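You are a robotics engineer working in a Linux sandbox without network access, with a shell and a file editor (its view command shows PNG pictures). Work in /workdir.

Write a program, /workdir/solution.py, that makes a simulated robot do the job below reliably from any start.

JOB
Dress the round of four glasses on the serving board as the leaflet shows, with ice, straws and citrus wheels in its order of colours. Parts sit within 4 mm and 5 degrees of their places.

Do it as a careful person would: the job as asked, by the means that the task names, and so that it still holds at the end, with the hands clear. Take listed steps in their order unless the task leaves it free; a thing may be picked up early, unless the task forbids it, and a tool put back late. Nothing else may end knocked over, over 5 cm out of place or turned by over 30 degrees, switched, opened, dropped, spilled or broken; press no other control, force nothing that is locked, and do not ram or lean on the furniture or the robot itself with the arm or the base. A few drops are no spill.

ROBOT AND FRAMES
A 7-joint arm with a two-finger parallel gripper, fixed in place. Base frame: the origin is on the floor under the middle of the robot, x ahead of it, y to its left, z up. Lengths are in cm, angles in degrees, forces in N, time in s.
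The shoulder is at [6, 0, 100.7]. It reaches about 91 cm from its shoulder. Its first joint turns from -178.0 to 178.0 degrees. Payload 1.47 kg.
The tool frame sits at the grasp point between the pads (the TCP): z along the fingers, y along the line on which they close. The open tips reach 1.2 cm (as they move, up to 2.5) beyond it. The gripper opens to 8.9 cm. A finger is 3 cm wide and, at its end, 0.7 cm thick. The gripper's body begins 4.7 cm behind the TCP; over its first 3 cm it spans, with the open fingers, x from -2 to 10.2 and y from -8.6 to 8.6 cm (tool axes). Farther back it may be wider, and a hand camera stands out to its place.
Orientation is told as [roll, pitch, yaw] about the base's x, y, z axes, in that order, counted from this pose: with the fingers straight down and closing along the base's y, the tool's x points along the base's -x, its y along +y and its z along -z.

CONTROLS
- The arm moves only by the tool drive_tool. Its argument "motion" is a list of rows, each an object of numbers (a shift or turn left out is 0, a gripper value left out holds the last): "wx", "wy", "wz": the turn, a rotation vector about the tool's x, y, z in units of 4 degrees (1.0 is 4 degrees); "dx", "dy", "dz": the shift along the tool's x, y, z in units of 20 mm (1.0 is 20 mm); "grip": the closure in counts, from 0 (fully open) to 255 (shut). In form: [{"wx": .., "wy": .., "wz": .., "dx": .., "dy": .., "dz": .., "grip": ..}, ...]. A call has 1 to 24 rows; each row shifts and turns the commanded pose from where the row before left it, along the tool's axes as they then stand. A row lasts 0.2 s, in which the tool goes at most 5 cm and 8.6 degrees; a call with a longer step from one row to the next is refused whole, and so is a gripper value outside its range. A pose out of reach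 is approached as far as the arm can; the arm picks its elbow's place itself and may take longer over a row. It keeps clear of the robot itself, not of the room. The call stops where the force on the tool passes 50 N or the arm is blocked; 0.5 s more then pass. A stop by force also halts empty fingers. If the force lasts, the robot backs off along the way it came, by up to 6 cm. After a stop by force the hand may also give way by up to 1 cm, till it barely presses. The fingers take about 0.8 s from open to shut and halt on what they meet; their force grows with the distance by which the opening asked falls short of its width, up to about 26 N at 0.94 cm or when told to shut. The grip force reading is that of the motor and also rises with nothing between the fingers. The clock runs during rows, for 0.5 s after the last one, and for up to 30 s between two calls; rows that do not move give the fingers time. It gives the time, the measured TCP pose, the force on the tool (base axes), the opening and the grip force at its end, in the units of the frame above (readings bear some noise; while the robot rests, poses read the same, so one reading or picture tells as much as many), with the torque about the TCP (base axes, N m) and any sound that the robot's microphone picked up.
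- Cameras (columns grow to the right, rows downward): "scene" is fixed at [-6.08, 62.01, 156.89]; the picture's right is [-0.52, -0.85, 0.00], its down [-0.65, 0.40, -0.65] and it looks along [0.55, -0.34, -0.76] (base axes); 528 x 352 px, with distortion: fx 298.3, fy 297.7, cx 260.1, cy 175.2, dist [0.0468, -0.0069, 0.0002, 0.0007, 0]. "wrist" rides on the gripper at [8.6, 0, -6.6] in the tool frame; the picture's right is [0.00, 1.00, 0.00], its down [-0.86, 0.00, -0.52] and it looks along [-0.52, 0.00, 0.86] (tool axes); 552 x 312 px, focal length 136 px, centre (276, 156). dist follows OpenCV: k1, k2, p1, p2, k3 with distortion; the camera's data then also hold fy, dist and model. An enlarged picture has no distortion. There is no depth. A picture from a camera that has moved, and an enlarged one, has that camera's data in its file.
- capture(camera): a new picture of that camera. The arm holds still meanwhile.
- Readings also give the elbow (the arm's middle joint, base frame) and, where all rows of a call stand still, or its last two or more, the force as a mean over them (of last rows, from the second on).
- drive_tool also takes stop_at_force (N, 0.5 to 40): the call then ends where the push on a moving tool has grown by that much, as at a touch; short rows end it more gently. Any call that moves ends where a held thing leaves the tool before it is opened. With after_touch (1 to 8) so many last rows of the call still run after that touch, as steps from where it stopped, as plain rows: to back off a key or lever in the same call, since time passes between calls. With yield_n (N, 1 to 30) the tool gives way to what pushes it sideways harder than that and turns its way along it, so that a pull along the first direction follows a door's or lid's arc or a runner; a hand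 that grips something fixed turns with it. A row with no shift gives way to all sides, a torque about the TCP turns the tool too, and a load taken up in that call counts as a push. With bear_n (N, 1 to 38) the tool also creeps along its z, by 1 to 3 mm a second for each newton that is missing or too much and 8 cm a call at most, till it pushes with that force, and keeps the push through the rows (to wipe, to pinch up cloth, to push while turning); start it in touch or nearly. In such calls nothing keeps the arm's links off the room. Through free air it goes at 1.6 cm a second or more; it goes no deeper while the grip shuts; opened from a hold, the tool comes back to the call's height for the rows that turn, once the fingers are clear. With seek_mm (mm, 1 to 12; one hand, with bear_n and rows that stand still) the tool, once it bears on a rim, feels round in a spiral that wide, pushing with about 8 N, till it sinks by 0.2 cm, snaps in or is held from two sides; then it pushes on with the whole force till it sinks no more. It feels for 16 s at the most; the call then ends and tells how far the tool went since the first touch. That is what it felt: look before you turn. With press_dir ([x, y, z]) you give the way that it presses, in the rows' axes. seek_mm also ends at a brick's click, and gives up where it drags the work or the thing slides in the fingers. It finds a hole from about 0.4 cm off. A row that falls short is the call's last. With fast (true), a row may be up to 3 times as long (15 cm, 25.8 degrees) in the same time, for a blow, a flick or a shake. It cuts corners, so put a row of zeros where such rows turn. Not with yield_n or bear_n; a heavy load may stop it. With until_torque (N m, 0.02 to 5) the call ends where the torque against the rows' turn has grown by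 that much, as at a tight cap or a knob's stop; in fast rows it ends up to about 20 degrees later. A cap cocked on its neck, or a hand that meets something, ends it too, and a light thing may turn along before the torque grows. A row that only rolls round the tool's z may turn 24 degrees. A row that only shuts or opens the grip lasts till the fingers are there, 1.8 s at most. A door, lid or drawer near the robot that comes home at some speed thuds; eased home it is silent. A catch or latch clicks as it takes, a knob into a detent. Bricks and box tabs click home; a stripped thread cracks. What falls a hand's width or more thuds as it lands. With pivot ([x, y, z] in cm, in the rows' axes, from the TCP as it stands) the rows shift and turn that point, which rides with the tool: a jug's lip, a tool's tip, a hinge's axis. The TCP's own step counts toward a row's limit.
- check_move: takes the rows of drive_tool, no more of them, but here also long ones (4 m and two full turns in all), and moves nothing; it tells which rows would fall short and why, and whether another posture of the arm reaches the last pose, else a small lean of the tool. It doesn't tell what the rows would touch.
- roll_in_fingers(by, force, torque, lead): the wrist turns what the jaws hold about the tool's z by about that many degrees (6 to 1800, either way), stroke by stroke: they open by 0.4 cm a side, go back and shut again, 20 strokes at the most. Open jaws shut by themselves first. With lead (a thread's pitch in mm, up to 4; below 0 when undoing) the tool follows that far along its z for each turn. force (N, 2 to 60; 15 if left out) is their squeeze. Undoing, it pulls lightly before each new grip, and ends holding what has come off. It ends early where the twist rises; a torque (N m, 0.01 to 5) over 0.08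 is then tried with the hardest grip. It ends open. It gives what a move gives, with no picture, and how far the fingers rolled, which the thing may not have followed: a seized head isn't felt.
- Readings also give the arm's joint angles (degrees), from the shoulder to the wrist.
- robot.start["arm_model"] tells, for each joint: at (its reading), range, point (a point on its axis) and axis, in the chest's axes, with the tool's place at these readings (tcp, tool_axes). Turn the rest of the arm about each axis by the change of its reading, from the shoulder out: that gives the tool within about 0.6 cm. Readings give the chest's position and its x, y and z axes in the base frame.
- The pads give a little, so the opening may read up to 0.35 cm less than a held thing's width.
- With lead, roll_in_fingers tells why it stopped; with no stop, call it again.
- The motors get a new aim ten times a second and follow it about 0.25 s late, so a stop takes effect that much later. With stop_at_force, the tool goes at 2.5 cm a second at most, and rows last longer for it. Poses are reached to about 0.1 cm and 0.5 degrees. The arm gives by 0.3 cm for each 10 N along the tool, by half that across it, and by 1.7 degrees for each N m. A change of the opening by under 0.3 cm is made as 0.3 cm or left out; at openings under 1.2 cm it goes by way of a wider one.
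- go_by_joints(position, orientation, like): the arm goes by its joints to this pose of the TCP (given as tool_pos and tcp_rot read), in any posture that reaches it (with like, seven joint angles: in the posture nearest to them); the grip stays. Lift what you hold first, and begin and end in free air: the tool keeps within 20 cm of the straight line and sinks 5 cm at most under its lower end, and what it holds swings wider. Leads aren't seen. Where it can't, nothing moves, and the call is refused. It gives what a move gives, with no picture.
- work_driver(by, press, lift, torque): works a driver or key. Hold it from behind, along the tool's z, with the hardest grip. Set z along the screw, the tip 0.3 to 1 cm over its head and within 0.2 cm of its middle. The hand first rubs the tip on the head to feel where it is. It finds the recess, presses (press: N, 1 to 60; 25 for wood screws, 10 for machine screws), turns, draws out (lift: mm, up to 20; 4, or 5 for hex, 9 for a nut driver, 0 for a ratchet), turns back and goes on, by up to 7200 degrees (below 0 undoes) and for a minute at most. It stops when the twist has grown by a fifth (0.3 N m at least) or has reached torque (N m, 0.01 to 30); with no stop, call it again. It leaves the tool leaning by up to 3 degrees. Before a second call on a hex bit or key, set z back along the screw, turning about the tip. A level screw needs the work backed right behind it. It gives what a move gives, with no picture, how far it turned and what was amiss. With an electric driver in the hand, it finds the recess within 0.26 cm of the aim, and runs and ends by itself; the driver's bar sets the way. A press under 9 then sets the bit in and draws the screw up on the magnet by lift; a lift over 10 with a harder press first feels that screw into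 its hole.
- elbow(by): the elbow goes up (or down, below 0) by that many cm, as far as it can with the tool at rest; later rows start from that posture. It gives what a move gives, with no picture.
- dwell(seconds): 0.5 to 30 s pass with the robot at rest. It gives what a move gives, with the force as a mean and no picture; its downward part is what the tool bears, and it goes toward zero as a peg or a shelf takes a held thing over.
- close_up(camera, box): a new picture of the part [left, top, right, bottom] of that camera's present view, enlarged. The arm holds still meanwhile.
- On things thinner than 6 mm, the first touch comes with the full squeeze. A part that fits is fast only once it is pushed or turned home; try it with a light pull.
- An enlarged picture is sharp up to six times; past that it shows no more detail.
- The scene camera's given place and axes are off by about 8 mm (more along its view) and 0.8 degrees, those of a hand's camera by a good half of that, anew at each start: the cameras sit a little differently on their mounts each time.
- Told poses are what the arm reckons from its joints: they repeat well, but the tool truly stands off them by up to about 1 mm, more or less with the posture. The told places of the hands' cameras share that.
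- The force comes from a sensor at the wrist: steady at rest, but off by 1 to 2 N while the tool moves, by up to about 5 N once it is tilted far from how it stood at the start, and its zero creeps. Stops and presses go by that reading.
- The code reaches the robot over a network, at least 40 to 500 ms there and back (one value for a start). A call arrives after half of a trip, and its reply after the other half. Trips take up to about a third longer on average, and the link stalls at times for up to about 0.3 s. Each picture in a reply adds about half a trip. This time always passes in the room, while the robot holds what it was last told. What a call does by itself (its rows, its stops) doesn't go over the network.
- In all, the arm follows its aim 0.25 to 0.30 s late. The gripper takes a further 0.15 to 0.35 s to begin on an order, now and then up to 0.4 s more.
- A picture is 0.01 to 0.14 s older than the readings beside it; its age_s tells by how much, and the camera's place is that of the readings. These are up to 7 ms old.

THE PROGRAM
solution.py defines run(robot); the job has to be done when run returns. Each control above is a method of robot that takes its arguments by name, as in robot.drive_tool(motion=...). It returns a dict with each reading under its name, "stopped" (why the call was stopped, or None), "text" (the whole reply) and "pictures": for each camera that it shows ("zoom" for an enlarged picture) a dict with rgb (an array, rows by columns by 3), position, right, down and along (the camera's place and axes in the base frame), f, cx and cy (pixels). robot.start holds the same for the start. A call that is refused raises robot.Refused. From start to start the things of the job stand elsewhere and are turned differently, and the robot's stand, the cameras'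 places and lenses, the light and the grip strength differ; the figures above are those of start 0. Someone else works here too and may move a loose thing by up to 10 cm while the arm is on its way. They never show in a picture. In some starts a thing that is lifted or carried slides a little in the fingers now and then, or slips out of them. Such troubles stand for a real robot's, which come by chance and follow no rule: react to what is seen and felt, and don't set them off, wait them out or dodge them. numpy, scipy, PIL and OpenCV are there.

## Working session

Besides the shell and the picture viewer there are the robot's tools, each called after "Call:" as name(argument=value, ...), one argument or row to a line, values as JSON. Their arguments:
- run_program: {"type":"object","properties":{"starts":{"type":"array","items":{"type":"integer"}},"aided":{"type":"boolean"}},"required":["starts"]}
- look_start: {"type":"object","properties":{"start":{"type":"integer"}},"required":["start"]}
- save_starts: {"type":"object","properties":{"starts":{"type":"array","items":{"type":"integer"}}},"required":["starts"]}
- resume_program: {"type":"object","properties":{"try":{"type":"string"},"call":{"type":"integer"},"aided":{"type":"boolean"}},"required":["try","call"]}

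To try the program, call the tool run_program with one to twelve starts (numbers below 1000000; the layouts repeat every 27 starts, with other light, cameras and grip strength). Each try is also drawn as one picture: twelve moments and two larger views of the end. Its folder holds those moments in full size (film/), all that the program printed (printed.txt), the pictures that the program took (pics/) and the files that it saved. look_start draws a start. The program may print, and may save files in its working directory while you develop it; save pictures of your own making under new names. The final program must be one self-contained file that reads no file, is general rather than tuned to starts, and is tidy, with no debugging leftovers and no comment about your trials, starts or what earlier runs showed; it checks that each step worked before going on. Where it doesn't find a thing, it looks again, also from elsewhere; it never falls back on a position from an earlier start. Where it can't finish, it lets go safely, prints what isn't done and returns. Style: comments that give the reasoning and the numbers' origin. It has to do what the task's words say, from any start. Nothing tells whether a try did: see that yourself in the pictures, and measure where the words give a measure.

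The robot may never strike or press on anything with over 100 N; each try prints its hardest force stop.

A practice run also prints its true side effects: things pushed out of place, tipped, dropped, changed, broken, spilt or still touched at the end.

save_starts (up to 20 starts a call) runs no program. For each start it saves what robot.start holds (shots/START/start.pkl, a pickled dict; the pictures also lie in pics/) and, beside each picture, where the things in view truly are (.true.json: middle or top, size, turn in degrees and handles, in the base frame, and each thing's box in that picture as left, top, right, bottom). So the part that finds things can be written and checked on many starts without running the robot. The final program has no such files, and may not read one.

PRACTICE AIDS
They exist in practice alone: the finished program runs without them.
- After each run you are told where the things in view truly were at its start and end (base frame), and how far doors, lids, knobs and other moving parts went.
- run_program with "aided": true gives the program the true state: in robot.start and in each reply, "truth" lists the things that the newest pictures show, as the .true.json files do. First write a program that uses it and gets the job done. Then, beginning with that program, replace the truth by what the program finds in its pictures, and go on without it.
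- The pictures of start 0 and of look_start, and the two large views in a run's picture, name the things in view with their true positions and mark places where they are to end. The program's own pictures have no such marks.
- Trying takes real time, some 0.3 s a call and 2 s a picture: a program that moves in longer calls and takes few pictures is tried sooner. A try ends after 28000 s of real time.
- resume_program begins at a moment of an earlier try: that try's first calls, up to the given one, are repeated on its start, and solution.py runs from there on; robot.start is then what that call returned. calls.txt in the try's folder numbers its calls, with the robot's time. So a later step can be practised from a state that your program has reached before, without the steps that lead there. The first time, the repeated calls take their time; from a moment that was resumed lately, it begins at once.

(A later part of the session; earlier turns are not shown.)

```bash
cd /workdir && cat src/e_garnish.py src/f_room.py src/g_arm.py
```

```text
# ---------------------------------------------------------------------------------------------
# Straws (pose: the upper end, z along the straw) and wheels (pose: the middle, y along the axle)
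# ---------------------------------------------------------------------------------------------
def tint(colours, colour):
    """How strongly logarithmic colours show this hue; the wood scores about 0.35 as orange."""
    cos, sin, _ = heading(HUES[colour])
    red, yellow = colours[..., 0] - colours[..., 1], colours[..., 1] - colours[..., 2]
    along, aside = cos * red + sin * yellow, np.abs(cos * yellow - sin * red)
    shade = np.maximum(along - 2 * np.maximum(aside - 0.15 * along, 0), 0)
    if cos > 0:
        # Shaded wood has the warm hues too, but its red stays under about 100 of 255.
        shade *= np.clip((colours[..., 0] - 4.7) / 0.4, 0, 1)
    return shade.astype(np.float32)


def tinted_edge(colour):
    """Response to an edge that has this hue on its inner side, and no more of it outside."""
    def respond(view, uv):
        shade = blur_along(tint(sample(view.colours, uv), colour), 1.0)
        inner, outer = np.roll(shade, 4, 1), np.roll(shade, -4, 1)
        fitting = np.clip(inner / 0.3, 0, 1) * np.clip((inner - outer + 0.1) / 0.25, 0, 1)
        # The step is taken from plain values, as logarithms would draw it to its darker side.
        step = np.linalg.norm([slope(plane) for plane in cv2.split(sample(view.rgb, uv))], axis=0)
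        return fitting * step / 250
    return respond


def cylinder_outline(view, end, axis, radius, length, along):
    """Silhouette of a cylinder that runs from `end` against `axis`.

    Returns the points' pixels and normals, and a mask.  The two sides are sampled at the distances
    `along` from the end; the points of both end circles follow.
    """
    sight = view.camera.p - end
    level = sight - (sight @ axis) * axis
    toward, sine = unit(level), min(radius / max(np.linalg.norm(level), 1e-6), 1.0)
    aside = np.cross(axis, toward)
    grazing = [sine * toward + k * np.sqrt(1 - sine ** 2) * aside for k in (-1, 1)]
    points = [end - along[:, None] * axis + radius * out for out in grazing]
    outs = [np.tile(out, (len(along), 1)) for out in grazing]
    tangents = [np.tile(axis, (2 * len(along), 1))]
    use = [np.full(2 * len(along), sine < 0.5)]
    ring = circle(1.0, 16 if radius < 1 else 48)[0] @ [toward, aside, axis]
    for middle, face in (end, axis), (end - length * axis, -axis):
        rim = middle + radius * ring
        face_seen = (view.camera.p - middle) @ face > 0
        use.append((ring @ toward > sine) != face_seen)
        points.append(rim)
        outs.append(ring + face)
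        tangents.append(np.cross(axis, ring))
    uv, normal = across(view, np.vstack(points), np.vstack(tangents), np.vstack(outs))
    return uv, normal, np.concatenate(use), np.vstack(points)


def spot_tinted(views, area, colour, heights, blur):
    """The likeliest places of a part of this hue that shows at all these heights."""
    cell, total, count = 0.25, 0, 0
    for view in views:
        tints = {name: tint(view.colours, name) for name in HUES}
        # The table fills much of any picture, so what is no stronger than that isn't a part.
        shade = tints[colour] - np.percentile(tints[colour], 75) - 0.08
        shade = np.clip(shade / 0.25, 0, 1) * (tints[colour] >= np.max(list(tints.values()), 0))
        for z in heights:
            grid = area.grid(cell, z)
            uv = view.project(grid)
            seen = view.inside(uv) & view.clear(uv)
            total, count = total + seen * sample(shade.astype(np.float32), uv), count + seen
    score = (total / (count + 0.5 * len(heights))).astype(np.float32)
    score = cv2.GaussianBlur(score, (0, 0), blur / cell) - cv2.GaussianBlur(score, (0, 0), 2 / cell)
    return [grid[row, col] for row, col, value in peaks(score, 4, 2.5 / cell) if value > 0.03]


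def spot_straw(views, area, colour, top):
    """Score and pose of a straw that stands with its end at the height `top`."""
    found = [(0.0, None)]
    for place in spot_tinted(views, area, colour, top - np.linspace(1, 11, 6), 0.25):
        pose = upright(at_height(place, top))
        seeing = showing(views, pose.p - 6 * UP)
        if seeing:
            pose, support = fit_straw(seeing, pose, colour, [1, 1, 0.3, 2, 2], 5)
            found.append((overall(support), pose))
    return max(found, key=lambda entry: entry[0])


def fit_straw(views, pose, colour, spread, reach, shown=(0.0, 11.0)):
    """Fit the stretch `shown` of a straw, counted from its upper end; `spread` as for a glass."""
    along = np.linspace(shown[0] + 0.3, shown[1] - 0.3, 20)
    ends = np.r_[np.ones(40, bool), np.full(16, shown[0] == 0), np.full(16, shown[1] == STRAW_H)]

    def outline(x, view):
        placed = pose.nudged(np.r_[x, 0])
        uv, normal, use, _ = cylinder_outline(view, placed.p, placed.axis, STRAW_R, STRAW_H, along)
        return uv, normal, use & ends

    x, support = fit_outline(views, outline, spread, narrowing(reach, 2), tinted_edge(colour), 0.04,
                             slack(views))
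    return pose.nudged(np.r_[x, 0]), support


def straw_slide(view, pose):
    """How far a held straw has slid.  Its upper end is in deep shade, but keeps its strong colour."""
    aside = unit(np.cross(pose.p - view.camera.p, pose.axis))
    far_edge = pose.p + STRAW_R * np.cross(pose.axis, aside)
    slides, offsets = np.arange(-1, SLIDE, 0.05), np.linspace(-0.2, 0.2, 9)
    points = far_edge - slides[:, None, None] * pose.axis + offsets[:, None] * aside
    # The straws have a chroma of 0.8 or more in the shade; the wood has up to 0.5.
    chroma = np.linalg.norm(np.diff(sample(view.colours, view.project(points))), axis=-1).max(1)
    slide = slides[np.argmax(cv2.blur(chroma, (1, 5)) > 0.6)]
    return slide if 0.3 < abs(slide) and slide > slides[0] else 0.0


def fit_wheel(views, pose, colour, spread, reach):
    """Fit a wheel's upper part, clear of its slit.  `spread`: three shifts, lean and yaw."""
    def moved(x):
        return pose.nudged(np.r_[x[:4], 0, x[4]])

    def outline(x, view):
        placed = moved(x)
        axle = placed.R[:, 1]
        uv, normal, use, points = cylinder_outline(
            view, placed.p + axle * WHEEL_T / 2, axle, WHEEL_R, WHEEL_T, np.linspace(0.2, 0.5, 4))
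        return uv, normal, use & ((points - placed.p) @ placed.axis > -1.2)

    x, support = fit_outline(views, outline, spread, narrowing(reach, 2), tinted_edge(colour), 0.04,
                             slack(views))
    return moved(x), support


def spot_wheel(views, area, colour, z):
    """Score and pose of a wheel that hangs with its middle at the height z."""
    found = [(0.0, None)]
    for place in spot_tinted(views, area, colour, z + np.array([0.5, 1.3, 2.1]), 0.8):
        seeing = showing(views, place)
        for yaw in np.arange(0, 180, 30.0) if seeing else ():
            pose = upright(at_height(place, z), yaw)
            pose, support = fit_wheel(seeing, pose, colour, [1, 1, 0.1, 1, 20], 6)
            found.append((overall(support), pose))
    return max(found, key=lambda entry: entry[0])


# ---------------------------------------------------------------------------------------------
# What stands on the table, and the room that the hand needs
# ---------------------------------------------------------------------------------------------
class Thing:
    """A thing on the table; `served` marks one that has been put in its place on the board."""

    # Middle and half sizes in the thing's own frame.  The leaflet's prop is counted in with it.
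    BODIES = {
        "glass": (-UP * GLASS_H / 2, [GLASS_R, GLASS_R, GLASS_H / 2]),
        "ice": (-UP * ICE_H / 2, [ICE_W / 2, ICE_W / 2, ICE_H / 2]),
        "straw": (-UP * STRAW_H / 2, [STRAW_R, STRAW_R, STRAW_H / 2]),
        "wheel": (0 * UP, [WHEEL_R, WHEEL_T / 2, WHEEL_R]),
        "board": (-UP * BOARD[2] / 2, BOARD / 2),
        "leaflet": ([0, LEAFLET[1] / 2, -4], [LEAFLET[0] / 2, LEAFLET[1] / 2, 4]),
        "bump": (0 * UP, [0.5, 0.5, 0.5]),
    }

    def __init__(self, kind, pose, colour=None):
        self.kind, self.pose, self.colour = kind, pose, colour
        self.centre, self.half = (np.array(v, float) for v in self.BODIES[kind])
        self.served = False

    def __str__(self):
        return f"{self.colour} {self.kind}" if self.colour else self.kind

    @property
    def middle(self):
        return self.pose(self.centre)

    @property
    def lying(self):
        return abs(self.pose.axis[2]) < 0.7

    def distance(self, points):
        """Distance of points from the thing's surface, negative inside.  A glass is hollow."""
        x, y, z = np.moveaxis(np.abs((points - self.middle) @ self.pose.R), -1, 0)
        if self.kind == "glass":
            gaps = [np.abs(np.hypot(x, y) - RIM_R) - (GLASS_R - RIM_R), z - self.half[2]]
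        elif self.kind == "straw":
            gaps = [np.hypot(x, y) - STRAW_R, z - self.half[2]]
        elif self.kind == "wheel":
            gaps = [np.hypot(x, z) - WHEEL_R, y - self.half[1]]
        else:
            gaps = [x - self.half[0], y - self.half[1], z - self.half[2]]
        return np.linalg.norm(np.maximum(gaps, 0), axis=0) + np.minimum(np.max(gaps, 0), 0)

    def balls(self):
        """Balls (x, y, z, radius) in its own frame that enclose it as it is carried, and may slide."""
        radius = self.half[0] * (1.5 if self.kind == "ice" else 1.1)
        reach = self.half[2] - radius
        return np.array([[*(self.centre + UP * t), radius]
                         for t in np.linspace(-reach - SLIDE, reach, int(reach) + 3)])


def fingertip(width):
    """How far the fingers reach beyond the TCP: 1.2 cm when open, 2.5 cm when shut."""
    return 1.2 + 1.3 * max(0.0, 1 - (width / OPEN) ** 2) ** 0.8


def finger_balls(width, side):
    """Balls (x, y, z, radius) in the tool's frame that fill one finger: pad, bar and links."""
    y, tip = width / 2, fingertip(width)
    balls = [(x, y + 0.35, tip - back, 0.35) for x in (-1.15, -0.4, 0.4, 1.15) for back in (0.35, 1.1, 1.9)]
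    balls += [(x, y + 0.65, tip - back, 0.65) for x in (-0.5, 0.5) for back in (1.5, 2.7, 3.9)]
    balls += [(0, y + 1.5, tip - 4.9, 1.1), (0, y + 3.1, tip - 6.3, 1.15)]
    return np.array(balls) * [1, side, 1, 1]


def finger_mask(view, tool, width):
    """The part of a wrist picture that the fingers cover."""
    mask = np.zeros(view.rgb.shape[:2], np.float32)
    for side in -1, 1:
        balls = finger_balls(width, side)
        corners = np.array(list(itertools.product((-1, 1), repeat=3)))
        hull = balls[:, None, :3] + corners * (balls[:, None, 3:] + [0.25, 0.02, 0.1])
        pixels = view.project(tool(hull.reshape(-1, 3))).clip(-3000, 3000)
        cv2.fillConvexPoly(mask, cv2.convexHull(np.int32(pixels)), 1.0)
    return mask


# The rest of the hand, as measured in pictures of it: body, wrist, plug box, camera and bracket.
BODY_BALLS = np.array([(0, y, -6.8, 2.1) for y in (-2.6, 0, 2.6)] + [(0, 0, -10, 3.6)]
                      + [(0, 0, z, 4.3) for z in (-14, -18, -22, -26)]
                      + [(-4.4, 0, z, 2.3) for z in (-9.6, -11)]
                      + [(8.6, 0, -6.8, 2.1), (6.2, 0, -9, 1.8), (4, 0, -11, 1.8)])


class Room:
    """The table's height and all things that have been found on it."""

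    def __init__(self):
        self.table = TABLE_GUESS
        self.things = []
        # The hand travels over anything that it may not know of: the leaflet, until that is found.
        self.headroom = 28.0

    def add(self, kind, pose, colour=None):
        self.things.append(Thing(kind, pose, colour))
        return self.things[-1]

    def loose(self, kind, colour=None):
        return [thing for thing in self.things
                if (thing.kind, thing.colour, thing.served) == (kind, colour, False)]

    def gap(self, centres, radii, without=()):
        """For each set of balls, its least distance from any thing."""
        gaps = np.full(centres.shape[:-1], 99.0)
        for thing in self.things:
            if thing not in without:
                gaps = np.minimum(gaps, thing.distance(centres))
        return (gaps - radii).min(-1)


# ---------------------------------------------------------------------------------------------
# The arm
# ---------------------------------------------------------------------------------------------
UPPER_ARM, FOREARM = 29.8, 35.1     # shoulder to elbow to wrist, from the arm's model
UPPER_ARM_KINK, FOREARM_KINK = 10.15, 12.75     # between these lines and the links' roll axes
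WRIST_OFFSET, HAND_LENGTH = 7.6, 24.7
DOWNWARD = np.diag([-1.0, 1.0, -1.0])       # the tool's axes at roll = pitch = yaw = 0
PICTURE = np.array([552, 312])
TOUCHED = "as much as was asked"    # how a stop at a touch is told
FINGERS_ROW = 182                   # the open fingers show below this row of the wrist picture


# strain: how awkward a posture is, with 1 for about the arm's limit
Posture = namedtuple("Posture", "strain angles wrist elbow")


class Refusal(Trouble):
    """The robot has refused a call, and nothing has moved."""


class Slipped(Trouble):
    """The held part has left the fingers."""


def tool_axes(side, lean):
    """Fingers down, the camera towards the bearing `side`; then the fingers lean out that way."""
    return turn(UP * side) @ turn([0, -lean, 0]) @ np.diag([1.0, -1.0, -1.0])


def between(a, b, step, turning):
    """Poses on the straight way from a to b, `step` cm and `turning` degrees apart at the most."""
    way, twist = b.p - a.p, turn_of(a.R.T @ b.R)
    count = int(max(np.linalg.norm(way) / step, np.linalg.norm(twist) / turning)) + 1
    return [Pose(a.p + t * way, a.R @ turn(t * twist)) for t in np.arange(1, count + 1) / count]


def stacked(poses):
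    return np.array([pose.p for pose in poses]), np.array([pose.R for pose in poses])


def dot(a, b):
    return (a * b).sum(-1, keepdims=True)


def corner_angle(a, b, opposite):
    """A triangle's angle between the sides a and b, in radians."""
    return np.arccos(np.clip((a ** 2 + b ** 2 - opposite ** 2) / (2 * a * b), -1, 1))


def over(value, easy, limit):
    """0 up to the easy value, 1 at the limit."""
    return np.maximum((value - easy) / (limit - easy), 0) ** 2


class Arm:
    """Moves the hand through the room, and takes pictures with it."""

    def __init__(self, robot, room):
        self.robot, self.room = robot, room
        start = robot.start
        self.shoulder = np.add(start["chest position"], start["arm_model"]["point"][1])
        self.note(start)
        self.modelled = self.pose.shifted(-np.array(start["chest position"]))
        whole = View(start["pictures"]["wrist"])
        self.lens, self.focal = self.pose.inverse() @ whole.told, whole.f
        self.mount = np.zeros(6)        # the camera's error, once calibrated
        self.attempt = 0                # each further attempt at a step looks from other places
        self.held, self.grasp = None, None      # the part in the fingers; its pose in the tool's frame

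    def note(self, reply):
        axes = Rotation.from_euler("xyz", reply["tcp_rot"], degrees=True).as_matrix()
        self.pose = Pose(reply["tool_pos"], axes @ DOWNWARD)
        self.width = reply["grip_width"]
        # Empty fingers either meet, or reach the opening asked and press with under 1 N.
        self.empty = self.width < 0.2 or reply["grasp_force"] < 1.0
        self.force, self.torque = np.array(reply["contact_force"]), np.array(reply["ft_torque"])
        self.angles = np.array(reply["joint angles"])

    def call(self, control, **arguments):
        """Use one of the robot's controls, and keep up with its readings."""
        try:
            reply = getattr(self.robot, control)(**arguments)
        except self.robot.Refused as refusal:
            raise Refusal(f"{control} was refused: {refusal}") from None
        if "tool_pos" in reply:
            self.note(reply)
        stopped = reply.get("stopped") or ""
        if self.held and ("left the tool" in stopped or self.empty):
            raise Slipped(f"the {self.held} slipped out of the fingers")
        if stopped and TOUCHED not in stopped:
            raise Trouble(f"the arm was stopped: {stopped}")
        return reply

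    def outward(self, point):
        return float(bearing(point - self.shoulder))

    # ----- judging poses -----
    def posture(self, poses):
        """The plain posture for each pose: the elbow upright over the line from shoulder to wrist."""
        p, R = stacked(poses)
        z = R[:, :, 2]
        flange = p - HAND_LENGTH * z - self.shoulder
        forearm = unit(flange * [1, 1, 0])
        # The wrist sits beside the tool's axis, on the forearm's side; a few rounds settle where.
        for _ in range(12):
            offset = unit(forearm - dot(forearm, z) * z)
            wrist = flange - WRIST_OFFSET * offset
            out, span = unit(wrist * [1, 1, 0]), np.linalg.norm(wrist, axis=1, keepdims=True)
            rise = np.arcsin(wrist[:, 2:] / span)
            at_wrist = corner_angle(span, FOREARM, UPPER_ARM)
            dip = rise - at_wrist - np.radians(FOREARM_KINK)
            forearm = unit(forearm + 2 * (np.cos(dip) * out + np.sin(dip) * UP))
        elbow = wrist - FOREARM * (np.cos(rise - at_wrist) * out + np.sin(rise - at_wrist) * UP)
        side, hinge = np.cross(UP, out), np.cross(forearm, z)
        angles = np.degrees(np.hstack([
            np.arctan2(out[:, 1:2], out[:, :1]),
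            np.arctan2(dot(elbow, out), elbow[:, 2:]) - np.radians(UPPER_ARM_KINK),
            0 * span,
            np.pi - corner_angle(UPPER_ARM, FOREARM, span) + np.radians(UPPER_ARM_KINK + FOREARM_KINK),
            np.arctan2(dot(np.cross(side, hinge), forearm), dot(side, hinge)),
            np.arccos(np.clip(dot(forearm, z), -1, 1)),
            np.arctan2(dot(np.cross(offset, R[:, :, 0]), z), dot(offset, R[:, :, 0]))]))
        roll, bend, twist = np.abs(angles[:, 4:5]), angles[:, 5:6], np.abs(angles[:, 6:])
        # Limits: the arm stretched or folded, the wrist straight or wound up, the elbow at the mast.
        strain = (over(span, 59, 63.5) + over(-span, -34, -25) + over(-dot(wrist, out), -20, -12)
                  + over(-bend, -35, -18) + over(bend, 135, 160) + over(roll, 55, 90)
                  + over(twist, 125, 165) + over(-dot(elbow, out), 12, 22))
        return Posture(strain[:, 0], angles, wrist + self.shoulder, elbow + self.shoulder)

    def tool_at(self, angles):
        """The tool's pose at these joint angles."""
        model, pose = self.robot.start["arm_model"], Pose(self.robot.start["chest position"])
        for point, axis, change in zip(model["point"], model["axis"], angles - model["at"]):
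            axes = turn(np.multiply(axis, change))
            pose = pose @ Pose(point - axes @ point, axes)
        return pose @ self.modelled

    def judge(self, poses, width, without=(), margin=1.5, headroom=None, laden=False):
        """A cost for each pose, from posture and nearness to things; up to about 1 it will do."""
        strain, _, wrist, elbow = self.posture(poses)
        balls = [BODY_BALLS, finger_balls(width, -1), finger_balls(width, 1)]
        if laden and self.held:
            part = self.held.balls()
            balls.append(np.c_[self.grasp(part[:, :3]), part[:, 3]])
        balls = np.vstack(balls)
        p, R = stacked(poses)
        forearm = wrist[:, None] + np.linspace(0, 0.6, 4)[:, None] * (elbow - wrist)[:, None]
        centres = np.hstack([forearm, p[:, None] + balls[:, :3] @ R.transpose(0, 2, 1)])
        radii = np.r_[[6.0] * 4, balls[:, 3]]
        heights = centres[..., 2] - radii - self.room.table
        cost = strain + over(-self.room.gap(centres, radii, without), -margin, -0.2)
        # Low things (tray, tins, the garnish stand) aren't mapped, so only fingers come near the table.
        cost += over(-heights[:, :4 + len(BODY_BALLS)].min(1), -6, -2.5)
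        if headroom:
            cost += over(-heights.min(1), -headroom - 0.5, -headroom)
        return cost

    # ----- moving -----
    def rows(self, poses):
        """Rows that lead from the present pose through the given ones."""
        rows = []
        for here, there in zip([self.pose] + poses, poses):
            step = here.inverse() @ there
            values = np.r_[step.p / 2, turn_of(step.R) / 4]
            rows.append(dict(zip(("dx", "dy", "dz", "wx", "wy", "wz"), map(float, values))))
        return rows

    def drive(self, poses, touch=None):
        """Go through the poses.  With `touch` (N), stop at a touch, and tell whether there was one."""
        options = {"stop_at_force": touch} if touch else {}
        for first in range(0, len(poses), 24):
            if self.call("drive_tool", motion=self.rows(poses[first:first + 24]), **options)["stopped"]:
                return True
        return False

    def slide(self, goal, touch=None, step=3.0, turning=6.0):
        """Go straight to the goal, in rows of `step` cm and `turning` degrees at the most."""
        touched = self.drive(between(self.pose, goal, step, turning), touch)
        if not touched and not self.is_at(goal):
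            raise Trouble("the arm fell short of its goal")
        return touched

    def is_at(self, goal):
        return (np.linalg.norm(goal.p - self.pose.p) < 0.6
                and np.linalg.norm(turn_of(self.pose.R.T @ goal.R)) < 2.5)

    def twist(self, pose):
        """By how much the camera's side of the hand is turned away from outwards."""
        return wrap(bearing((swing(pose.axis, -UP) @ pose.R)[:, 0]) - self.outward(pose.p))

    def corner(self, pose, height):
        """The pose raised to that height, and drawn in or out if the arm doesn't reach it there."""
        if height <= pose.p[2]:
            return pose
        pulls = np.array([0, -3, 3, -6, 6, -10, 10, -15, -20])
        options = [pose.lifted_to(height).shifted(pull * heading(self.outward(pose.p))) for pull in pulls]
        return options[np.argmin(np.maximum(self.posture(options).strain, 0.4) + 0.02 * np.abs(pulls))]

    def route(self, goal):
        """The best way to the goal: straight up, across by the joints, and straight down."""
        ends = max(self.judge([self.pose, goal], self.width, margin=2.5, laden=True).max(), 0.3)
        headroom = self.room.headroom if apart(self.pose.p, goal.p) > 5 else None
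        routes = []
        for rise in np.arange(0, 44, 2.0):
            height = min(self.pose.p[2], goal.p[2]) + rise
            first, last = self.corner(self.pose, height), self.corner(goal, height)
            now, begin, end = self.posture([self.pose, first, last]).angles
            begin = self.angles + wrap(begin - now)
            count = int(np.abs(end - begin).max() / 4) + 2
            across = [self.tool_at(angles) for angles in np.linspace(begin, end, count)] + [last]
            upright_legs = between(self.pose, first, 2.0, 6.0) + between(last, goal, 2.0, 6.0)
            worst = max(self.judge(across, self.width, margin=2.5, headroom=headroom, laden=True).max(),
                        self.judge(upright_legs, self.width, margin=2.5, laden=True).max())
            routes.append((max(worst, ends) + 0.01 * rise, first, across, end))
            if worst <= ends:
                break
        cost, first, across, angles = min(routes, key=lambda entry: entry[0])
        if cost > ends + 2:
            raise Trouble("there is no clear way for the hand")
        return first, across, angles

    def travel(self, goal):
        """Go to a pose in free air.

        The way across goes by the joints, since long rows would let the elbow drift far sideways.
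        """
        first, across, angles = self.route(goal)
        if first is not self.pose:
            self.slide(first, step=4.0)
        last = across[-1]
        orientation = Rotation.from_matrix(last.R @ DOWNWARD).as_euler("xyz", degrees=True)
        try:
            self.call("go_by_joints", position=last.p.tolist(), orientation=orientation.tolist(),
                      like=angles.tolist())
        except Refusal:
            for pose in across:
                self.slide(pose, step=4.0)
        if np.linalg.norm(goal.p - self.pose.p) > 0.2:
            self.slide(goal, step=4.0)

    def grip(self, width):
        counts = int(np.clip(round(255 * (1 - width / OPEN)), 0, 255))
        self.call("drive_tool", motion=[{"grip": counts}])

    # ----- looking -----
    def aim(self, tools, point, radius):
        """Where a ball shows in the whole wrist picture from these poses, and its radius in pixels."""
        p, R = stacked(tools)
        local = self.lens.inverse()(np.einsum("ni,nij->nj", point - p, R))
        depth = np.maximum(local[:, 2], 1.0)
        return local[:, :2] / depth[:, None] * self.focal + PICTURE / 2, radius * self.focal / depth

    def picture(self, points, radius):
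        """An enlarged picture, from where the hand is, that shows balls round the points."""
        aims = [self.aim([self.pose], point, radius) for point in np.atleast_2d(points)]
        low = np.min([pixel[0] - size for pixel, size in aims], 0)
        high = np.max([pixel[0] + size for pixel, size in aims], 0)
        # The box keeps the picture's shape (23 by 13), and enlarges it six times at the most.
        centre = (low + high) / 2
        box = np.array([23, 13]) * int(np.clip(np.ceil(((high - low) / [23, 13]).max()), 4, 24))
        corner = np.clip(np.round(centre - box / 2), 0, PICTURE - box).astype(int)
        reply = self.call("close_up", camera="wrist", box=[int(v) for v in (*corner, *(corner + box))])
        view = View(reply["pictures"]["zoom"], self.mount)
        view.fingers = finger_mask(view, self.pose, self.width)
        return view

    def look(self, point, radius, camera, facing=None):
        """Picture the ball round the point with the camera as near to that place as the arm allows."""
        out = self.outward(camera)
        facing = self.outward(point) if facing is None else facing
        axes = [(0.3 * (twist / 45) ** 2, tool_axes(facing + twist, lean))
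                for twist in (0, -20, 20, -45, 45, -70, 70) for lean in range(-15, 70, 8)]
        places = [(abs(pull) / 12 + rise / 12, camera + pull * heading(out) + rise * UP)
                  for pull in (0, -3, -6, -10, -15, -20, -26, 4, 8, 13, 19) for rise in (0, 3, 7, 12)]
        costs, tools = zip(*[(a + b, Pose(place - R @ self.lens.p, R)) for a, R in axes for b, place in places])
        pixel, size = self.aim(tools, point, radius)
        # The ball is to show near the picture's middle, above the fingers.
        cut = np.maximum(pixel[:, 1] + size - FINGERS_ROW, 0) + np.maximum(size - pixel[:, 1], 0)
        costs = (np.array(costs) + 2 * self.posture(tools).strain + (cut / 15) ** 2
                 + (((pixel - [276, 130]) / [300, 150]) ** 2).sum(1))
        best = np.argsort(costs)[:300]
        judged = self.judge([tools[i] for i in best], self.width, margin=3.0,
                            headroom=self.room.headroom, laden=True)
        self.travel(tools[best[np.argmin(costs[best] + 2 * judged)]])
        return self.picture(point, radius)

    def look_twice(self, point, radius, height, aside, back=0.0):
        """Two pictures from left and right, which tell how far away a thing is."""
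        out = self.outward(point) + 40 * np.sin(2.4 * self.attempt)
        cameras = [at_height(point + side * aside * heading(out + 90) - back * heading(out), height)
                   for side in (-1, 1)]
        cameras.sort(key=lambda camera: apart(camera, self.pose.p))
        return [self.look(point, radius, camera) for camera in cameras]
```

```bash
cd /workdir && cat src/h_find.py src/i_hand.py
```

```text
# ---------------------------------------------------------------------------------------------
# Finding the things
# ---------------------------------------------------------------------------------------------
# Scores above which a spotted part is surely one, and below which it surely is none.
SURE = {"glass": 0.21, "ice": 0.58, "straw": 0.5, "wheel": 0.45}
HOPELESS = {"glass": 0.1, "ice": 0.35, "straw": 0.3, "wheel": 0.25}
STAND_STRAW_TOP, STAND_WHEEL = 19.8, 4.4    # heights over the table in the garnish stand
PARTS = ([("glass", None), ("ice", None)] + [("straw", colour) for colour in STRAW_INKS]
         + [("wheel", colour) for colour in WHEEL_INKS if colour])


class Hopeless(Trouble):
    """A part has been looked for all over the table, in vain."""


def refit(views, thing, spread, reach):
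    """Fit a thing anew; `spread` has three shifts and three turns.  Returns pose and support."""
    if thing.kind == "glass":
        pose, support = fit_glass(views, thing.pose, spread[:5], reach)
    elif thing.kind == "ice":
        pose, support = fit_ice(views, thing.pose, spread, reach)
    elif thing.kind == "straw":
        pose, support = fit_straw(views, thing.pose, thing.colour, spread[:5], reach)
    else:
        pose, support = fit_wheel(views, thing.pose, thing.colour, [*spread[:4], spread[5]], reach)
    return pose, mean_support(support)


class Finder:
    """Fills the room with the board, the leaflet and the loose parts, and measures them."""

    def __init__(self, arm):
        self.arm, self.room = arm, arm.room
        self.board = None
        self.leads = {}         # for each kind and colour: (score, pose) of what may be such a part
        self.mistakes = []      # what was taken for a part, but wasn't there on a closer look
        self.sweeps = 0

    def sweep(self, middle, span=65):
        """Overlapping pictures of all that is in reach; each sweep looks from other places."""
        arm, table, views = self.arm, self.room.table, []
        shift = (0.0, 0.5, 0.25)[self.sweeps % 3]
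        self.sweeps += 1
        for camera_r, point_r, step, way in (58, 70, 19, 1), (35, 38, 30, -1):
            for angle in np.arange(-span + shift * step, span + 1, step)[::way]:
                out = heading(middle + angle)
                views.append(arm.look(at_height(arm.shoulder + point_r * out, table + 8), 21,
                                      at_height(arm.shoulder + camera_r * out, table + 47)))
        return views

    def find_board(self):
        """Find the board, calibrate the camera on it, and see which side has the brass plate."""
        arm, top = self.arm, TABLE_GUESS + BOARD[2]
        everywhere = around(arm.shoulder, 85)
        score, board = spot_board([View(arm.robot.start["pictures"]["scene"])], everywhere, top)
        # The arm starts with its camera turned inwards and its last joint near the limit.
        out = arm.outward(board.p if score > 0.4 else arm.pose.p)
        arm.slide(arm.pose.lifted_to(top + 36))
        arm.travel(Pose(at_height(arm.shoulder + 42 * heading(out), top + 36), tool_axes(out, 0)))
        if score <= 0.4:
            scene = View(arm.call("capture", camera="scene")["pictures"]["scene"])
            score, board = spot_board([scene], everywhere, top)
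        if score <= 0.4:
            score, board = spot_board(self.sweep(0, 130), everywhere, top)
        if score <= 0.4:
            raise Trouble("the serving board was not found")
        if board.R[:, 1] @ (board.p - arm.shoulder) < 0:
            board = upright(board.p, board.yaw + 180)
        # Seen with the hand turned in different ways, the board tells the camera's error from its own.
        views = [arm.look(board.p, 15, board([x, y, 36]), board.yaw + 90 + twist)
                 for x, y, twist in ((-22, -6, -60), (-12, -2, -75), (0, -16, 0), (0, 0, 0), (0, 13, 0),
                                     (12, -2, 75), (22, -6, 60))]
        board, arm.mount, support = fit_board(views, board, arm.mount, (24, 14, 10, 7, 4, 2, 2))
        if mean_support(support) < 0.4:
            raise Trouble("the serving board could not be measured")
        for view in views:
            view.camera = view.told.nudged(arm.mount)
        self.room.table = board.p[2] - BOARD[2]
        self.ahead = board      # the board's frame with y away from the robot
        sides = [board, upright(board.p, board.yaw + 180)]
        for attempt in range(3):
            contrasts = [plate_contrast(views, side) for side in sides]
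            if max(contrasts) > max(0.05, 2 * min(contrasts)):
                break
            views = [arm.look(side([0, -BOARD[1] / 2, -1]), 7, side([6 * attempt - 6, -20, 36])) for side in sides]
        self.board = self.room.add("board", sides[int(np.argmax(contrasts))])

    def board_stands(self, view):
        """Whether this picture shows the board where it is known to be."""
        pose, _, support = fit_board([view], self.board.pose, reaches=(8, 4, 2, 2))
        return mean_support(support) > 0.28 and apart(pose.p, self.board.pose.p) < 0.4

    def follow_board(self):
        """Measure the board anew, in case someone has moved it, and with it all that it carries."""
        old = self.board.pose
        views = self.arm.look_twice(old.p, 24, self.room.table + 48, 10)
        spotted = spot_board(views, around(old.p, 32), old.p[2])[1]
        spotted = upright(spotted.p, old.yaw + wrap(spotted.yaw - old.yaw, 180))
        pose, support = best_fit(fit_board(views, guess)[::2] for guess in (old, spotted))
        if mean_support(support) > 0.25 and apart(pose.p, old.p) > 0.25:
            for thing in self.room.things:
                if thing.served or thing is self.board:
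                    thing.pose = pose @ old.inverse() @ thing.pose

    def survey(self):
        """Look over the table for the first time: the leaflet, and all the parts."""
        table_top = Area(self.ahead, (-62, 55), (-42, 42))
        views, leaflet = [], None
        for _ in range(3):
            views += self.sweep(self.arm.outward(self.ahead.p) + 8)
            if leaflet is None:
                score, page = find_leaflet(views, Area(self.ahead, (-45, 45), (5, 50)), self.room.table)
                leaflet = self.room.add("leaflet", page) if score > 0.45 else None
            self.take_stock(views, table_top, PARTS)
            if leaflet and all(sum(score > SURE[kind] for score, _ in self.leads[kind, colour])
                               >= (1 if colour else 4) for kind, colour in PARTS):
                break
        if leaflet is None:
            raise Trouble("the leaflet was not found")
        self.room.headroom = GLASS_H + MAT + 2
        return leaflet

    def read(self, leaflet):
        """The colours of straws and wheels, in the leaflet's order."""
        readings, panel = [], leaflet.pose([-2, 9, 0])
        for aside, up in (0, 22), (8, 26), (-8, 26):
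            camera = panel + leaflet.pose.R[:, 0] * aside + 14 * leaflet.pose.axis * [1, 1, 0] + up * UP
            view = self.arm.look(panel, 6, camera)
            readings.append(read_leaflet(view, leaflet.pose))
            if readings[-1][0] < 35:
                break
        else:
            print("The leaflet's colours were hard to tell; going by the clearest picture.")
        return min(readings, key=lambda reading: reading[0])[1:]

    def take_stock(self, views, area, parts):
        """Spot these parts in the area, and put the likeliest into the room."""
        table = self.room.table
        for kind, colour in parts:
            if kind == "glass":
                found = spot_glasses(views, area, table)
            elif kind == "ice":
                found = spot_ice(views, area, table)
            elif kind == "straw":
                found = [spot_straw(views, area, colour, table + STAND_STRAW_TOP)]
            else:
                found = [spot_wheel(views, area, colour, table + STAND_WHEEL)]
            elsewhere = [lead for lead in self.leads.get((kind, colour), []) if not area.holds(lead[1].p)]
            self.leads[kind, colour] = sorted(
                elsewhere + [lead for lead in found if lead[0] > HOPELESS[kind]], key=lambda lead: -lead[0])
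            for thing in self.room.loose(kind, colour):
                if area.holds(thing.pose.p):
                    self.room.things.remove(thing)
            self.restock(kind, colour)

    def restock(self, kind, colour):
        """Take the best leads for true, until the room has as many such parts as there must be."""
        for _, pose in self.leads[kind, colour]:
            known = [thing for thing in self.room.things if (thing.kind, thing.colour) == (kind, colour)]
            new = Thing(kind, pose, colour)
            if sum(old.kind == kind and apart(old.middle, new.middle) < 1.5 for old in self.mistakes) > 1:
                continue
            # Nothing loose is on the board or inside the leaflet, and no two things share a place.
            if len(known) < (1 if colour else 4) and all(
                    thing.distance(new.middle) > 1 and apart(thing.middle, new.middle) > 2.5
                    for thing in self.room.things) and self.board.distance(
                        at_height(new.middle, self.room.table + 1)) > 0:
                self.room.things.append(new)

    def locate(self, kind, colour):
        """A loose part of this kind, freshly measured.  One that is gone is looked for round about."""
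        arm, swept = self.arm, 0
        for _ in range(8):
            known = self.room.loose(kind, colour)
            if not known and swept == 2:
                break
            if not known:
                swept += 1
                self.take_stock(self.sweep(arm.outward(self.ahead.p) + 8), Area(self.ahead, (-62, 55), (-42, 42)),
                                [(kind, colour)])
                continue
            thing = min(known, key=lambda thing: (thing.lying, apart(thing.middle, arm.shoulder)))
            if self.measure(thing):
                return thing
            self.room.things.remove(thing)
            self.mistakes.append(thing)
            self.search_round(thing)
        raise Hopeless(f"no {Thing(kind, Pose(UP), colour)} was found")

    def search_round(self, thing):
        """Look for a part that isn't quite where it was; someone may have moved it by 10 cm."""
        views = self.arm.look_twice(thing.middle, 15, self.room.table + 42, 9)
        self.take_stock(views, around(thing.middle, 14), [(thing.kind, thing.colour)])

    def measure(self, thing):
        """Measure a loose part from close by.  Tells whether it is there."""
        arm, table = self.arm, self.room.table
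        if thing.kind == "glass":
            views = arm.look_twice(thing.pose.p, 5.5, table + 33, 7, 2)
            pose, support = refit(views, thing, [3, 3, 1, 15, 15, 0], 24)
            # A glass stands upright, or leans by 7 degrees or more with its foot on the mat's edge.
            if pose.tilt < 4:
                pose = upright(pose.p)
        elif thing.kind == "ice":
            views = arm.look_twice(thing.middle if thing.lying else thing.pose.p, 6 if thing.lying else 4.5,
                                   table + 31, 6, 3)
            spread = [0.3, 1, 1, 15, 0.1, 0.1] if thing.lying else [1, 1, 0.3, 0.1, 0.1, 15]
            pose, support = refit(views, thing, spread, 12)
        elif thing.kind == "straw":
            views = arm.look_twice(thing.pose([0, 0, -3]), 6, table + 39, 7, 7)
            pose, support = refit(views, thing, [1, 1, 0.5, 2, 2, 0], 14)
        else:
            views = arm.look_twice(thing.pose.p, 4.5, table + 30, 5, 2)
            pose, support = refit(views, thing, [1, 1, 0.2, 1, 0, 15], 12)
        if support > 0.5:
            thing.pose = pose
        return support > 0.5


# ---------------------------------------------------------------------------------------------
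# Taking hold of parts
# ---------------------------------------------------------------------------------------------
# width: of the part; opening, release: of the fingers as they come and go; squeeze: the opening asked
# while holding (straws and fruit bear only a light grip); depth: how far the pads reach over the part;
# lift: what frees it from its seat; lean: that of the fingers at which the camera best sees the part.
Grip = namedtuple("Grip", "width opening release squeeze depth lift lean")
GRIPS = {
    "glass": Grip(5.5, 8.0, 7.0, 0.0, 4.8, 4.0, 25),
    "ice": Grip(2.8, 4.8, 4.2, 0.0, 1.1, 4.0, 5),
    "straw": Grip(0.7, 2.6, 1.4, 0.5, 2.6, 7.0, 15),
    "wheel": Grip(0.7, 2.4, 1.5, 0.5, 1.7, 4.5, 10),
}


def pad_points(width):
    """Points of a pad's face, 3 by 2.2 cm, in the tool's middle plane."""
    x, z = np.meshgrid(np.linspace(-1.5, 1.5, 13), fingertip(width) - np.linspace(0, 2.2, 12))
    return np.stack([x, 0 * x, z], -1).reshape(-1, 3)


def bite(thing, lean):
    """The tool's pose in the part's frame, such that the pads lie centrally over its upper end."""
    grip, axes = GRIPS[thing.kind], tool_axes(0, lean)
    pad = pad_points(grip.width) @ axes.T
    # A leaning pad touches with a corner only, and has to reach farther for the same hold.
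    depth = grip.depth + 0.5 * abs(np.sin(np.radians(2 * lean))) * (thing.kind == "ice")
    edge = pad[:, 2].min() + depth
    top = thing.centre[2] + thing.half[2]
    return Pose(UP * top - at_height(pad[pad[:, 2] < edge].mean(0), edge), axes)


def equivalents(thing):
    """The part's frame, turned in all ways that leave the part the same; fingers close along y."""
    pose = thing.pose
    step = {"ice": 90, "wheel": 180}.get(thing.kind, 15)
    frames = [pose.nudged([0, 0, 0, 0, 0, angle]) for angle in range(0, 360, step)]
    if not thing.lying:
        return frames
    if thing.kind != "glass":
        frames += [frame.nudged([0, 0, 2 * thing.centre[2], 180, 0, 0]) for frame in frames]
    return [frame for frame in frames if abs(frame.R[2, 1]) < 0.14]


class Hand:
    """Picks parts up, and keeps track of how they sit in the fingers."""

    def __init__(self, arm):
        self.arm, self.room = arm, arm.room
        self.origin = None      # where the held part was taken from, and how it was lifted out

    def put_costs(self, kind, goals, hold):
        """How hard it is to bring a part to each of the goals, which are pairs (cost, pose)."""
        tools = [goal @ hold for _, goal in goals]
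        above = self.arm.posture([tool.shifted(UP * (14 if kind == "straw" else 4)) for tool in tools]).strain
        there = self.arm.judge(tools, GRIPS[kind].release)
        return np.array([cost for cost, _ in goals]) + np.maximum(there, above)

    def choose(self, thing, goals):
        """The part's frame and the tool's pose for the grasp that best suits both ends of the way."""
        grip, frames, options = GRIPS[thing.kind], equivalents(thing), []
        pad = pad_points(grip.width)
        ground = thing.middle[2] - thing.half[0] if thing.lying else self.room.table
        for lean in range(-60, 90, 5) if thing.lying else range(-25, 60, 5):
            hold = bite(thing, lean)
            tools = [frame @ hold for frame in frames]
            tools = [tool.shifted(UP * max(0, ground + 0.35 - tool(pad)[:, 2].min())) for tool in tools]
            costs = np.maximum(self.arm.judge(tools, grip.opening, [thing]), self.arm.judge(
                [tool.shifted(UP * grip.lift) for tool in tools], grip.opening, [thing]))
            costs += [0.1 * (self.arm.twist(tool) / 90) ** 2 for tool in tools]
            best = int(np.argmin(costs))
            liking = 0 if thing.lying else ((lean - grip.lean) / 60) ** 2
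            options.append((costs[best] + self.put_costs(thing.kind, goals, hold).min() + liking,
                            frames[best], tools[best]))
        cost, frame, tool = min(options, key=lambda option: option[0])
        if cost > 6:
            raise Trouble(f"there is no room to take hold of the {thing}")
        return frame, tool

    def pick(self, thing, goals, lift=None):
        arm, grip = self.arm, GRIPS[thing.kind]
        thing.pose, tool = self.choose(thing, goals)
        hold = thing.pose.inverse() @ tool
        up = UP if thing.lying else thing.pose.axis
        arm.grip(grip.opening)
        arm.travel(tool.shifted(up * (grip.depth + 3 + 2 * thing.lying)))
        # A last look: the part may have been moved meanwhile, and this view is the grasp's own.
        view = arm.picture(thing.pose.p, thing.half[0] + 1.5)
        spread = [0.02, 0.5, 0.5, 3, 0.02, 0.02] if thing.lying else [0.5, 0.5, 0.02, 0.02, 0.02, 3]
        if thing.kind == "straw":
            spread[3] = 1.0
        pose, support = refit([view], thing, spread, 0.7 * view.pixels_per_cm(thing.pose.p))
        if support < 0.4 or apart(pose.p, thing.pose.p) > 0.7:
            raise Trouble(f"the {thing} is no longer where it was measured")
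        thing.pose = pose
        tool = pose @ hold
        arm.slide(tool.shifted(up * (grip.depth + 1 + 2 * thing.lying)))
        if arm.slide(tool, touch=4, step=0.4) and np.linalg.norm(arm.pose.p - tool.p) > 0.3:
            for side in -1, 1:
                self.room.add("bump", arm.pose @ Pose([0, side * (arm.width / 2 + 0.35), fingertip(arm.width)]))
            raise Trouble(f"the fingers met something on their way to the {thing}")
        arm.grip(grip.squeeze)
        if arm.empty or abs(arm.width - grip.width + 0.1) > 0.45:
            raise Trouble(f"the fingers closed to {arm.width:.1f} cm, which isn't the {thing}")
        # The pads have brought the part to their middle plane.
        grasp = arm.pose.inverse() @ pose
        arm.held, arm.grasp = thing, Pose(grasp.p * [1, 0, 1], grasp.R)
        self.origin = self.held_pose(), up * (lift or grip.lift)
        self.room.things.remove(thing)
        arm.slide(arm.pose.shifted(self.origin[1]), step=0.8)

    def held_pose(self):
        return self.arm.pose @ self.arm.grasp

    def tool_for(self, goal):
        return goal @ self.arm.grasp.inverse()

    def carry(self, goals, height):
        """Bring the held part to `height` over the handiest of the goals, which is returned."""
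        costs = self.put_costs(self.arm.held.kind, goals, self.arm.grasp.inverse())
        goal = goals[int(np.argmin(costs))][1]
        self.arm.travel(self.tool_for(goal).shifted(UP * height))
        return goal

    def regard(self):
        """Measure the part in the fingers, where it may have slid or swivelled between the pads."""
        arm, thing, pose = self.arm, self.arm.held, self.held_pose()
        length = {"ice": ICE_H, "straw": STRAW_H}.get(thing.kind, 0.0)
        view = arm.picture(pose([[0, 0, 0], [0, 0, -length - SLIDE]]), 3.2 if length == 0 else 2.2)

        if thing.kind == "glass":
            pose, support = best_fit(fit_glass([view], pose.shifted(-UP * slid), [0.5, 0.2, 0.5, 0.3, 5], 16)
                                     for slid in np.arange(0, SLIDE + 0.1, 0.5))
        elif thing.kind == "ice":
            pose, support = fit_ice([view], pose, [0.01, 0.03, 0.3, 0.2, 3, 0.2], 12, whole=True)
        elif thing.kind == "straw":
            pose = pose.shifted(-pose.axis * straw_slide(view, pose))
            pose, support = fit_straw([view], pose, thing.colour, [0.05, 0.05, 0.01, 1, 3], 30, (3.0, STRAW_H))
        else:
            # The wheel is seen edge on, with only its front edge clear; that can tell a slide, no more.
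            found, support = fit_wheel([view], pose, thing.colour, [0.01, 0.1, 1, 0.3, 0.3], 25)
            pose = found if pose.p[2] - found.p[2] > 0.4 else pose
        if mean_support(support) < 0.3:
            raise Trouble(f"the {thing} can't be made out in the fingers")
        arm.grasp = arm.pose.inverse() @ pose

    def lower(self, goal, clear, beyond, force=2.0):
        """Lower the held part, feeling for a touch from `clear` cm over the goal to `beyond` under it.

        Returns how far over the goal it came to rest.  The last stretch is slow, as a stop takes
        effect a quarter of a second late; before that, the force reads up to 2 N wrong.
        """
        arm, tool = self.arm, self.tool_for(goal)
        arm.slide(tool.shifted(UP * clear))
        if not arm.slide(tool.shifted(UP * 0.5), touch=max(force, 3.5), step=0.3):
            arm.slide(tool.shifted(-UP * beyond), touch=force, step=0.1)
        return arm.pose.p[2] - tool.p[2]

    def release(self):
        """Let go, and draw the fingers off upwards."""
        arm, thing = self.arm, self.arm.held
        grip, thing.pose = GRIPS[thing.kind], self.held_pose()
        arm.held = None
        self.room.things.append(thing)
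        arm.grip(grip.release)
        arm.slide(arm.pose.shifted(UP * (grip.depth + 2.5)), step=1.0)

    def lose(self):
        """Note that the held part has slipped out: back into its seat, or else straight down."""
        thing, (origin, lift) = self.arm.held, self.origin
        thing.pose = self.held_pose()
        fall = thing.middle - origin(thing.centre)
        if np.linalg.norm(np.cross(fall, unit(lift))) < 1:
            thing.pose = origin
        else:
            thing.pose = thing.pose.shifted(-UP * fall[2])
        self.arm.held = None
        self.room.things.append(thing)
        return thing

    def put_back(self):
        """If a part is still held, set it down where it was taken from."""
        if not self.arm.held:
            return
        origin, lift = self.origin
        try:
            self.arm.travel(self.tool_for(origin).shifted(lift + UP * SLIDE))
            self.arm.slide(self.tool_for(origin).shifted(lift), touch=3.5, step=0.3)
            self.arm.slide(self.tool_for(origin), touch=3.5, step=0.3)
            self.release()
        except Slipped:
            self.lose()
```

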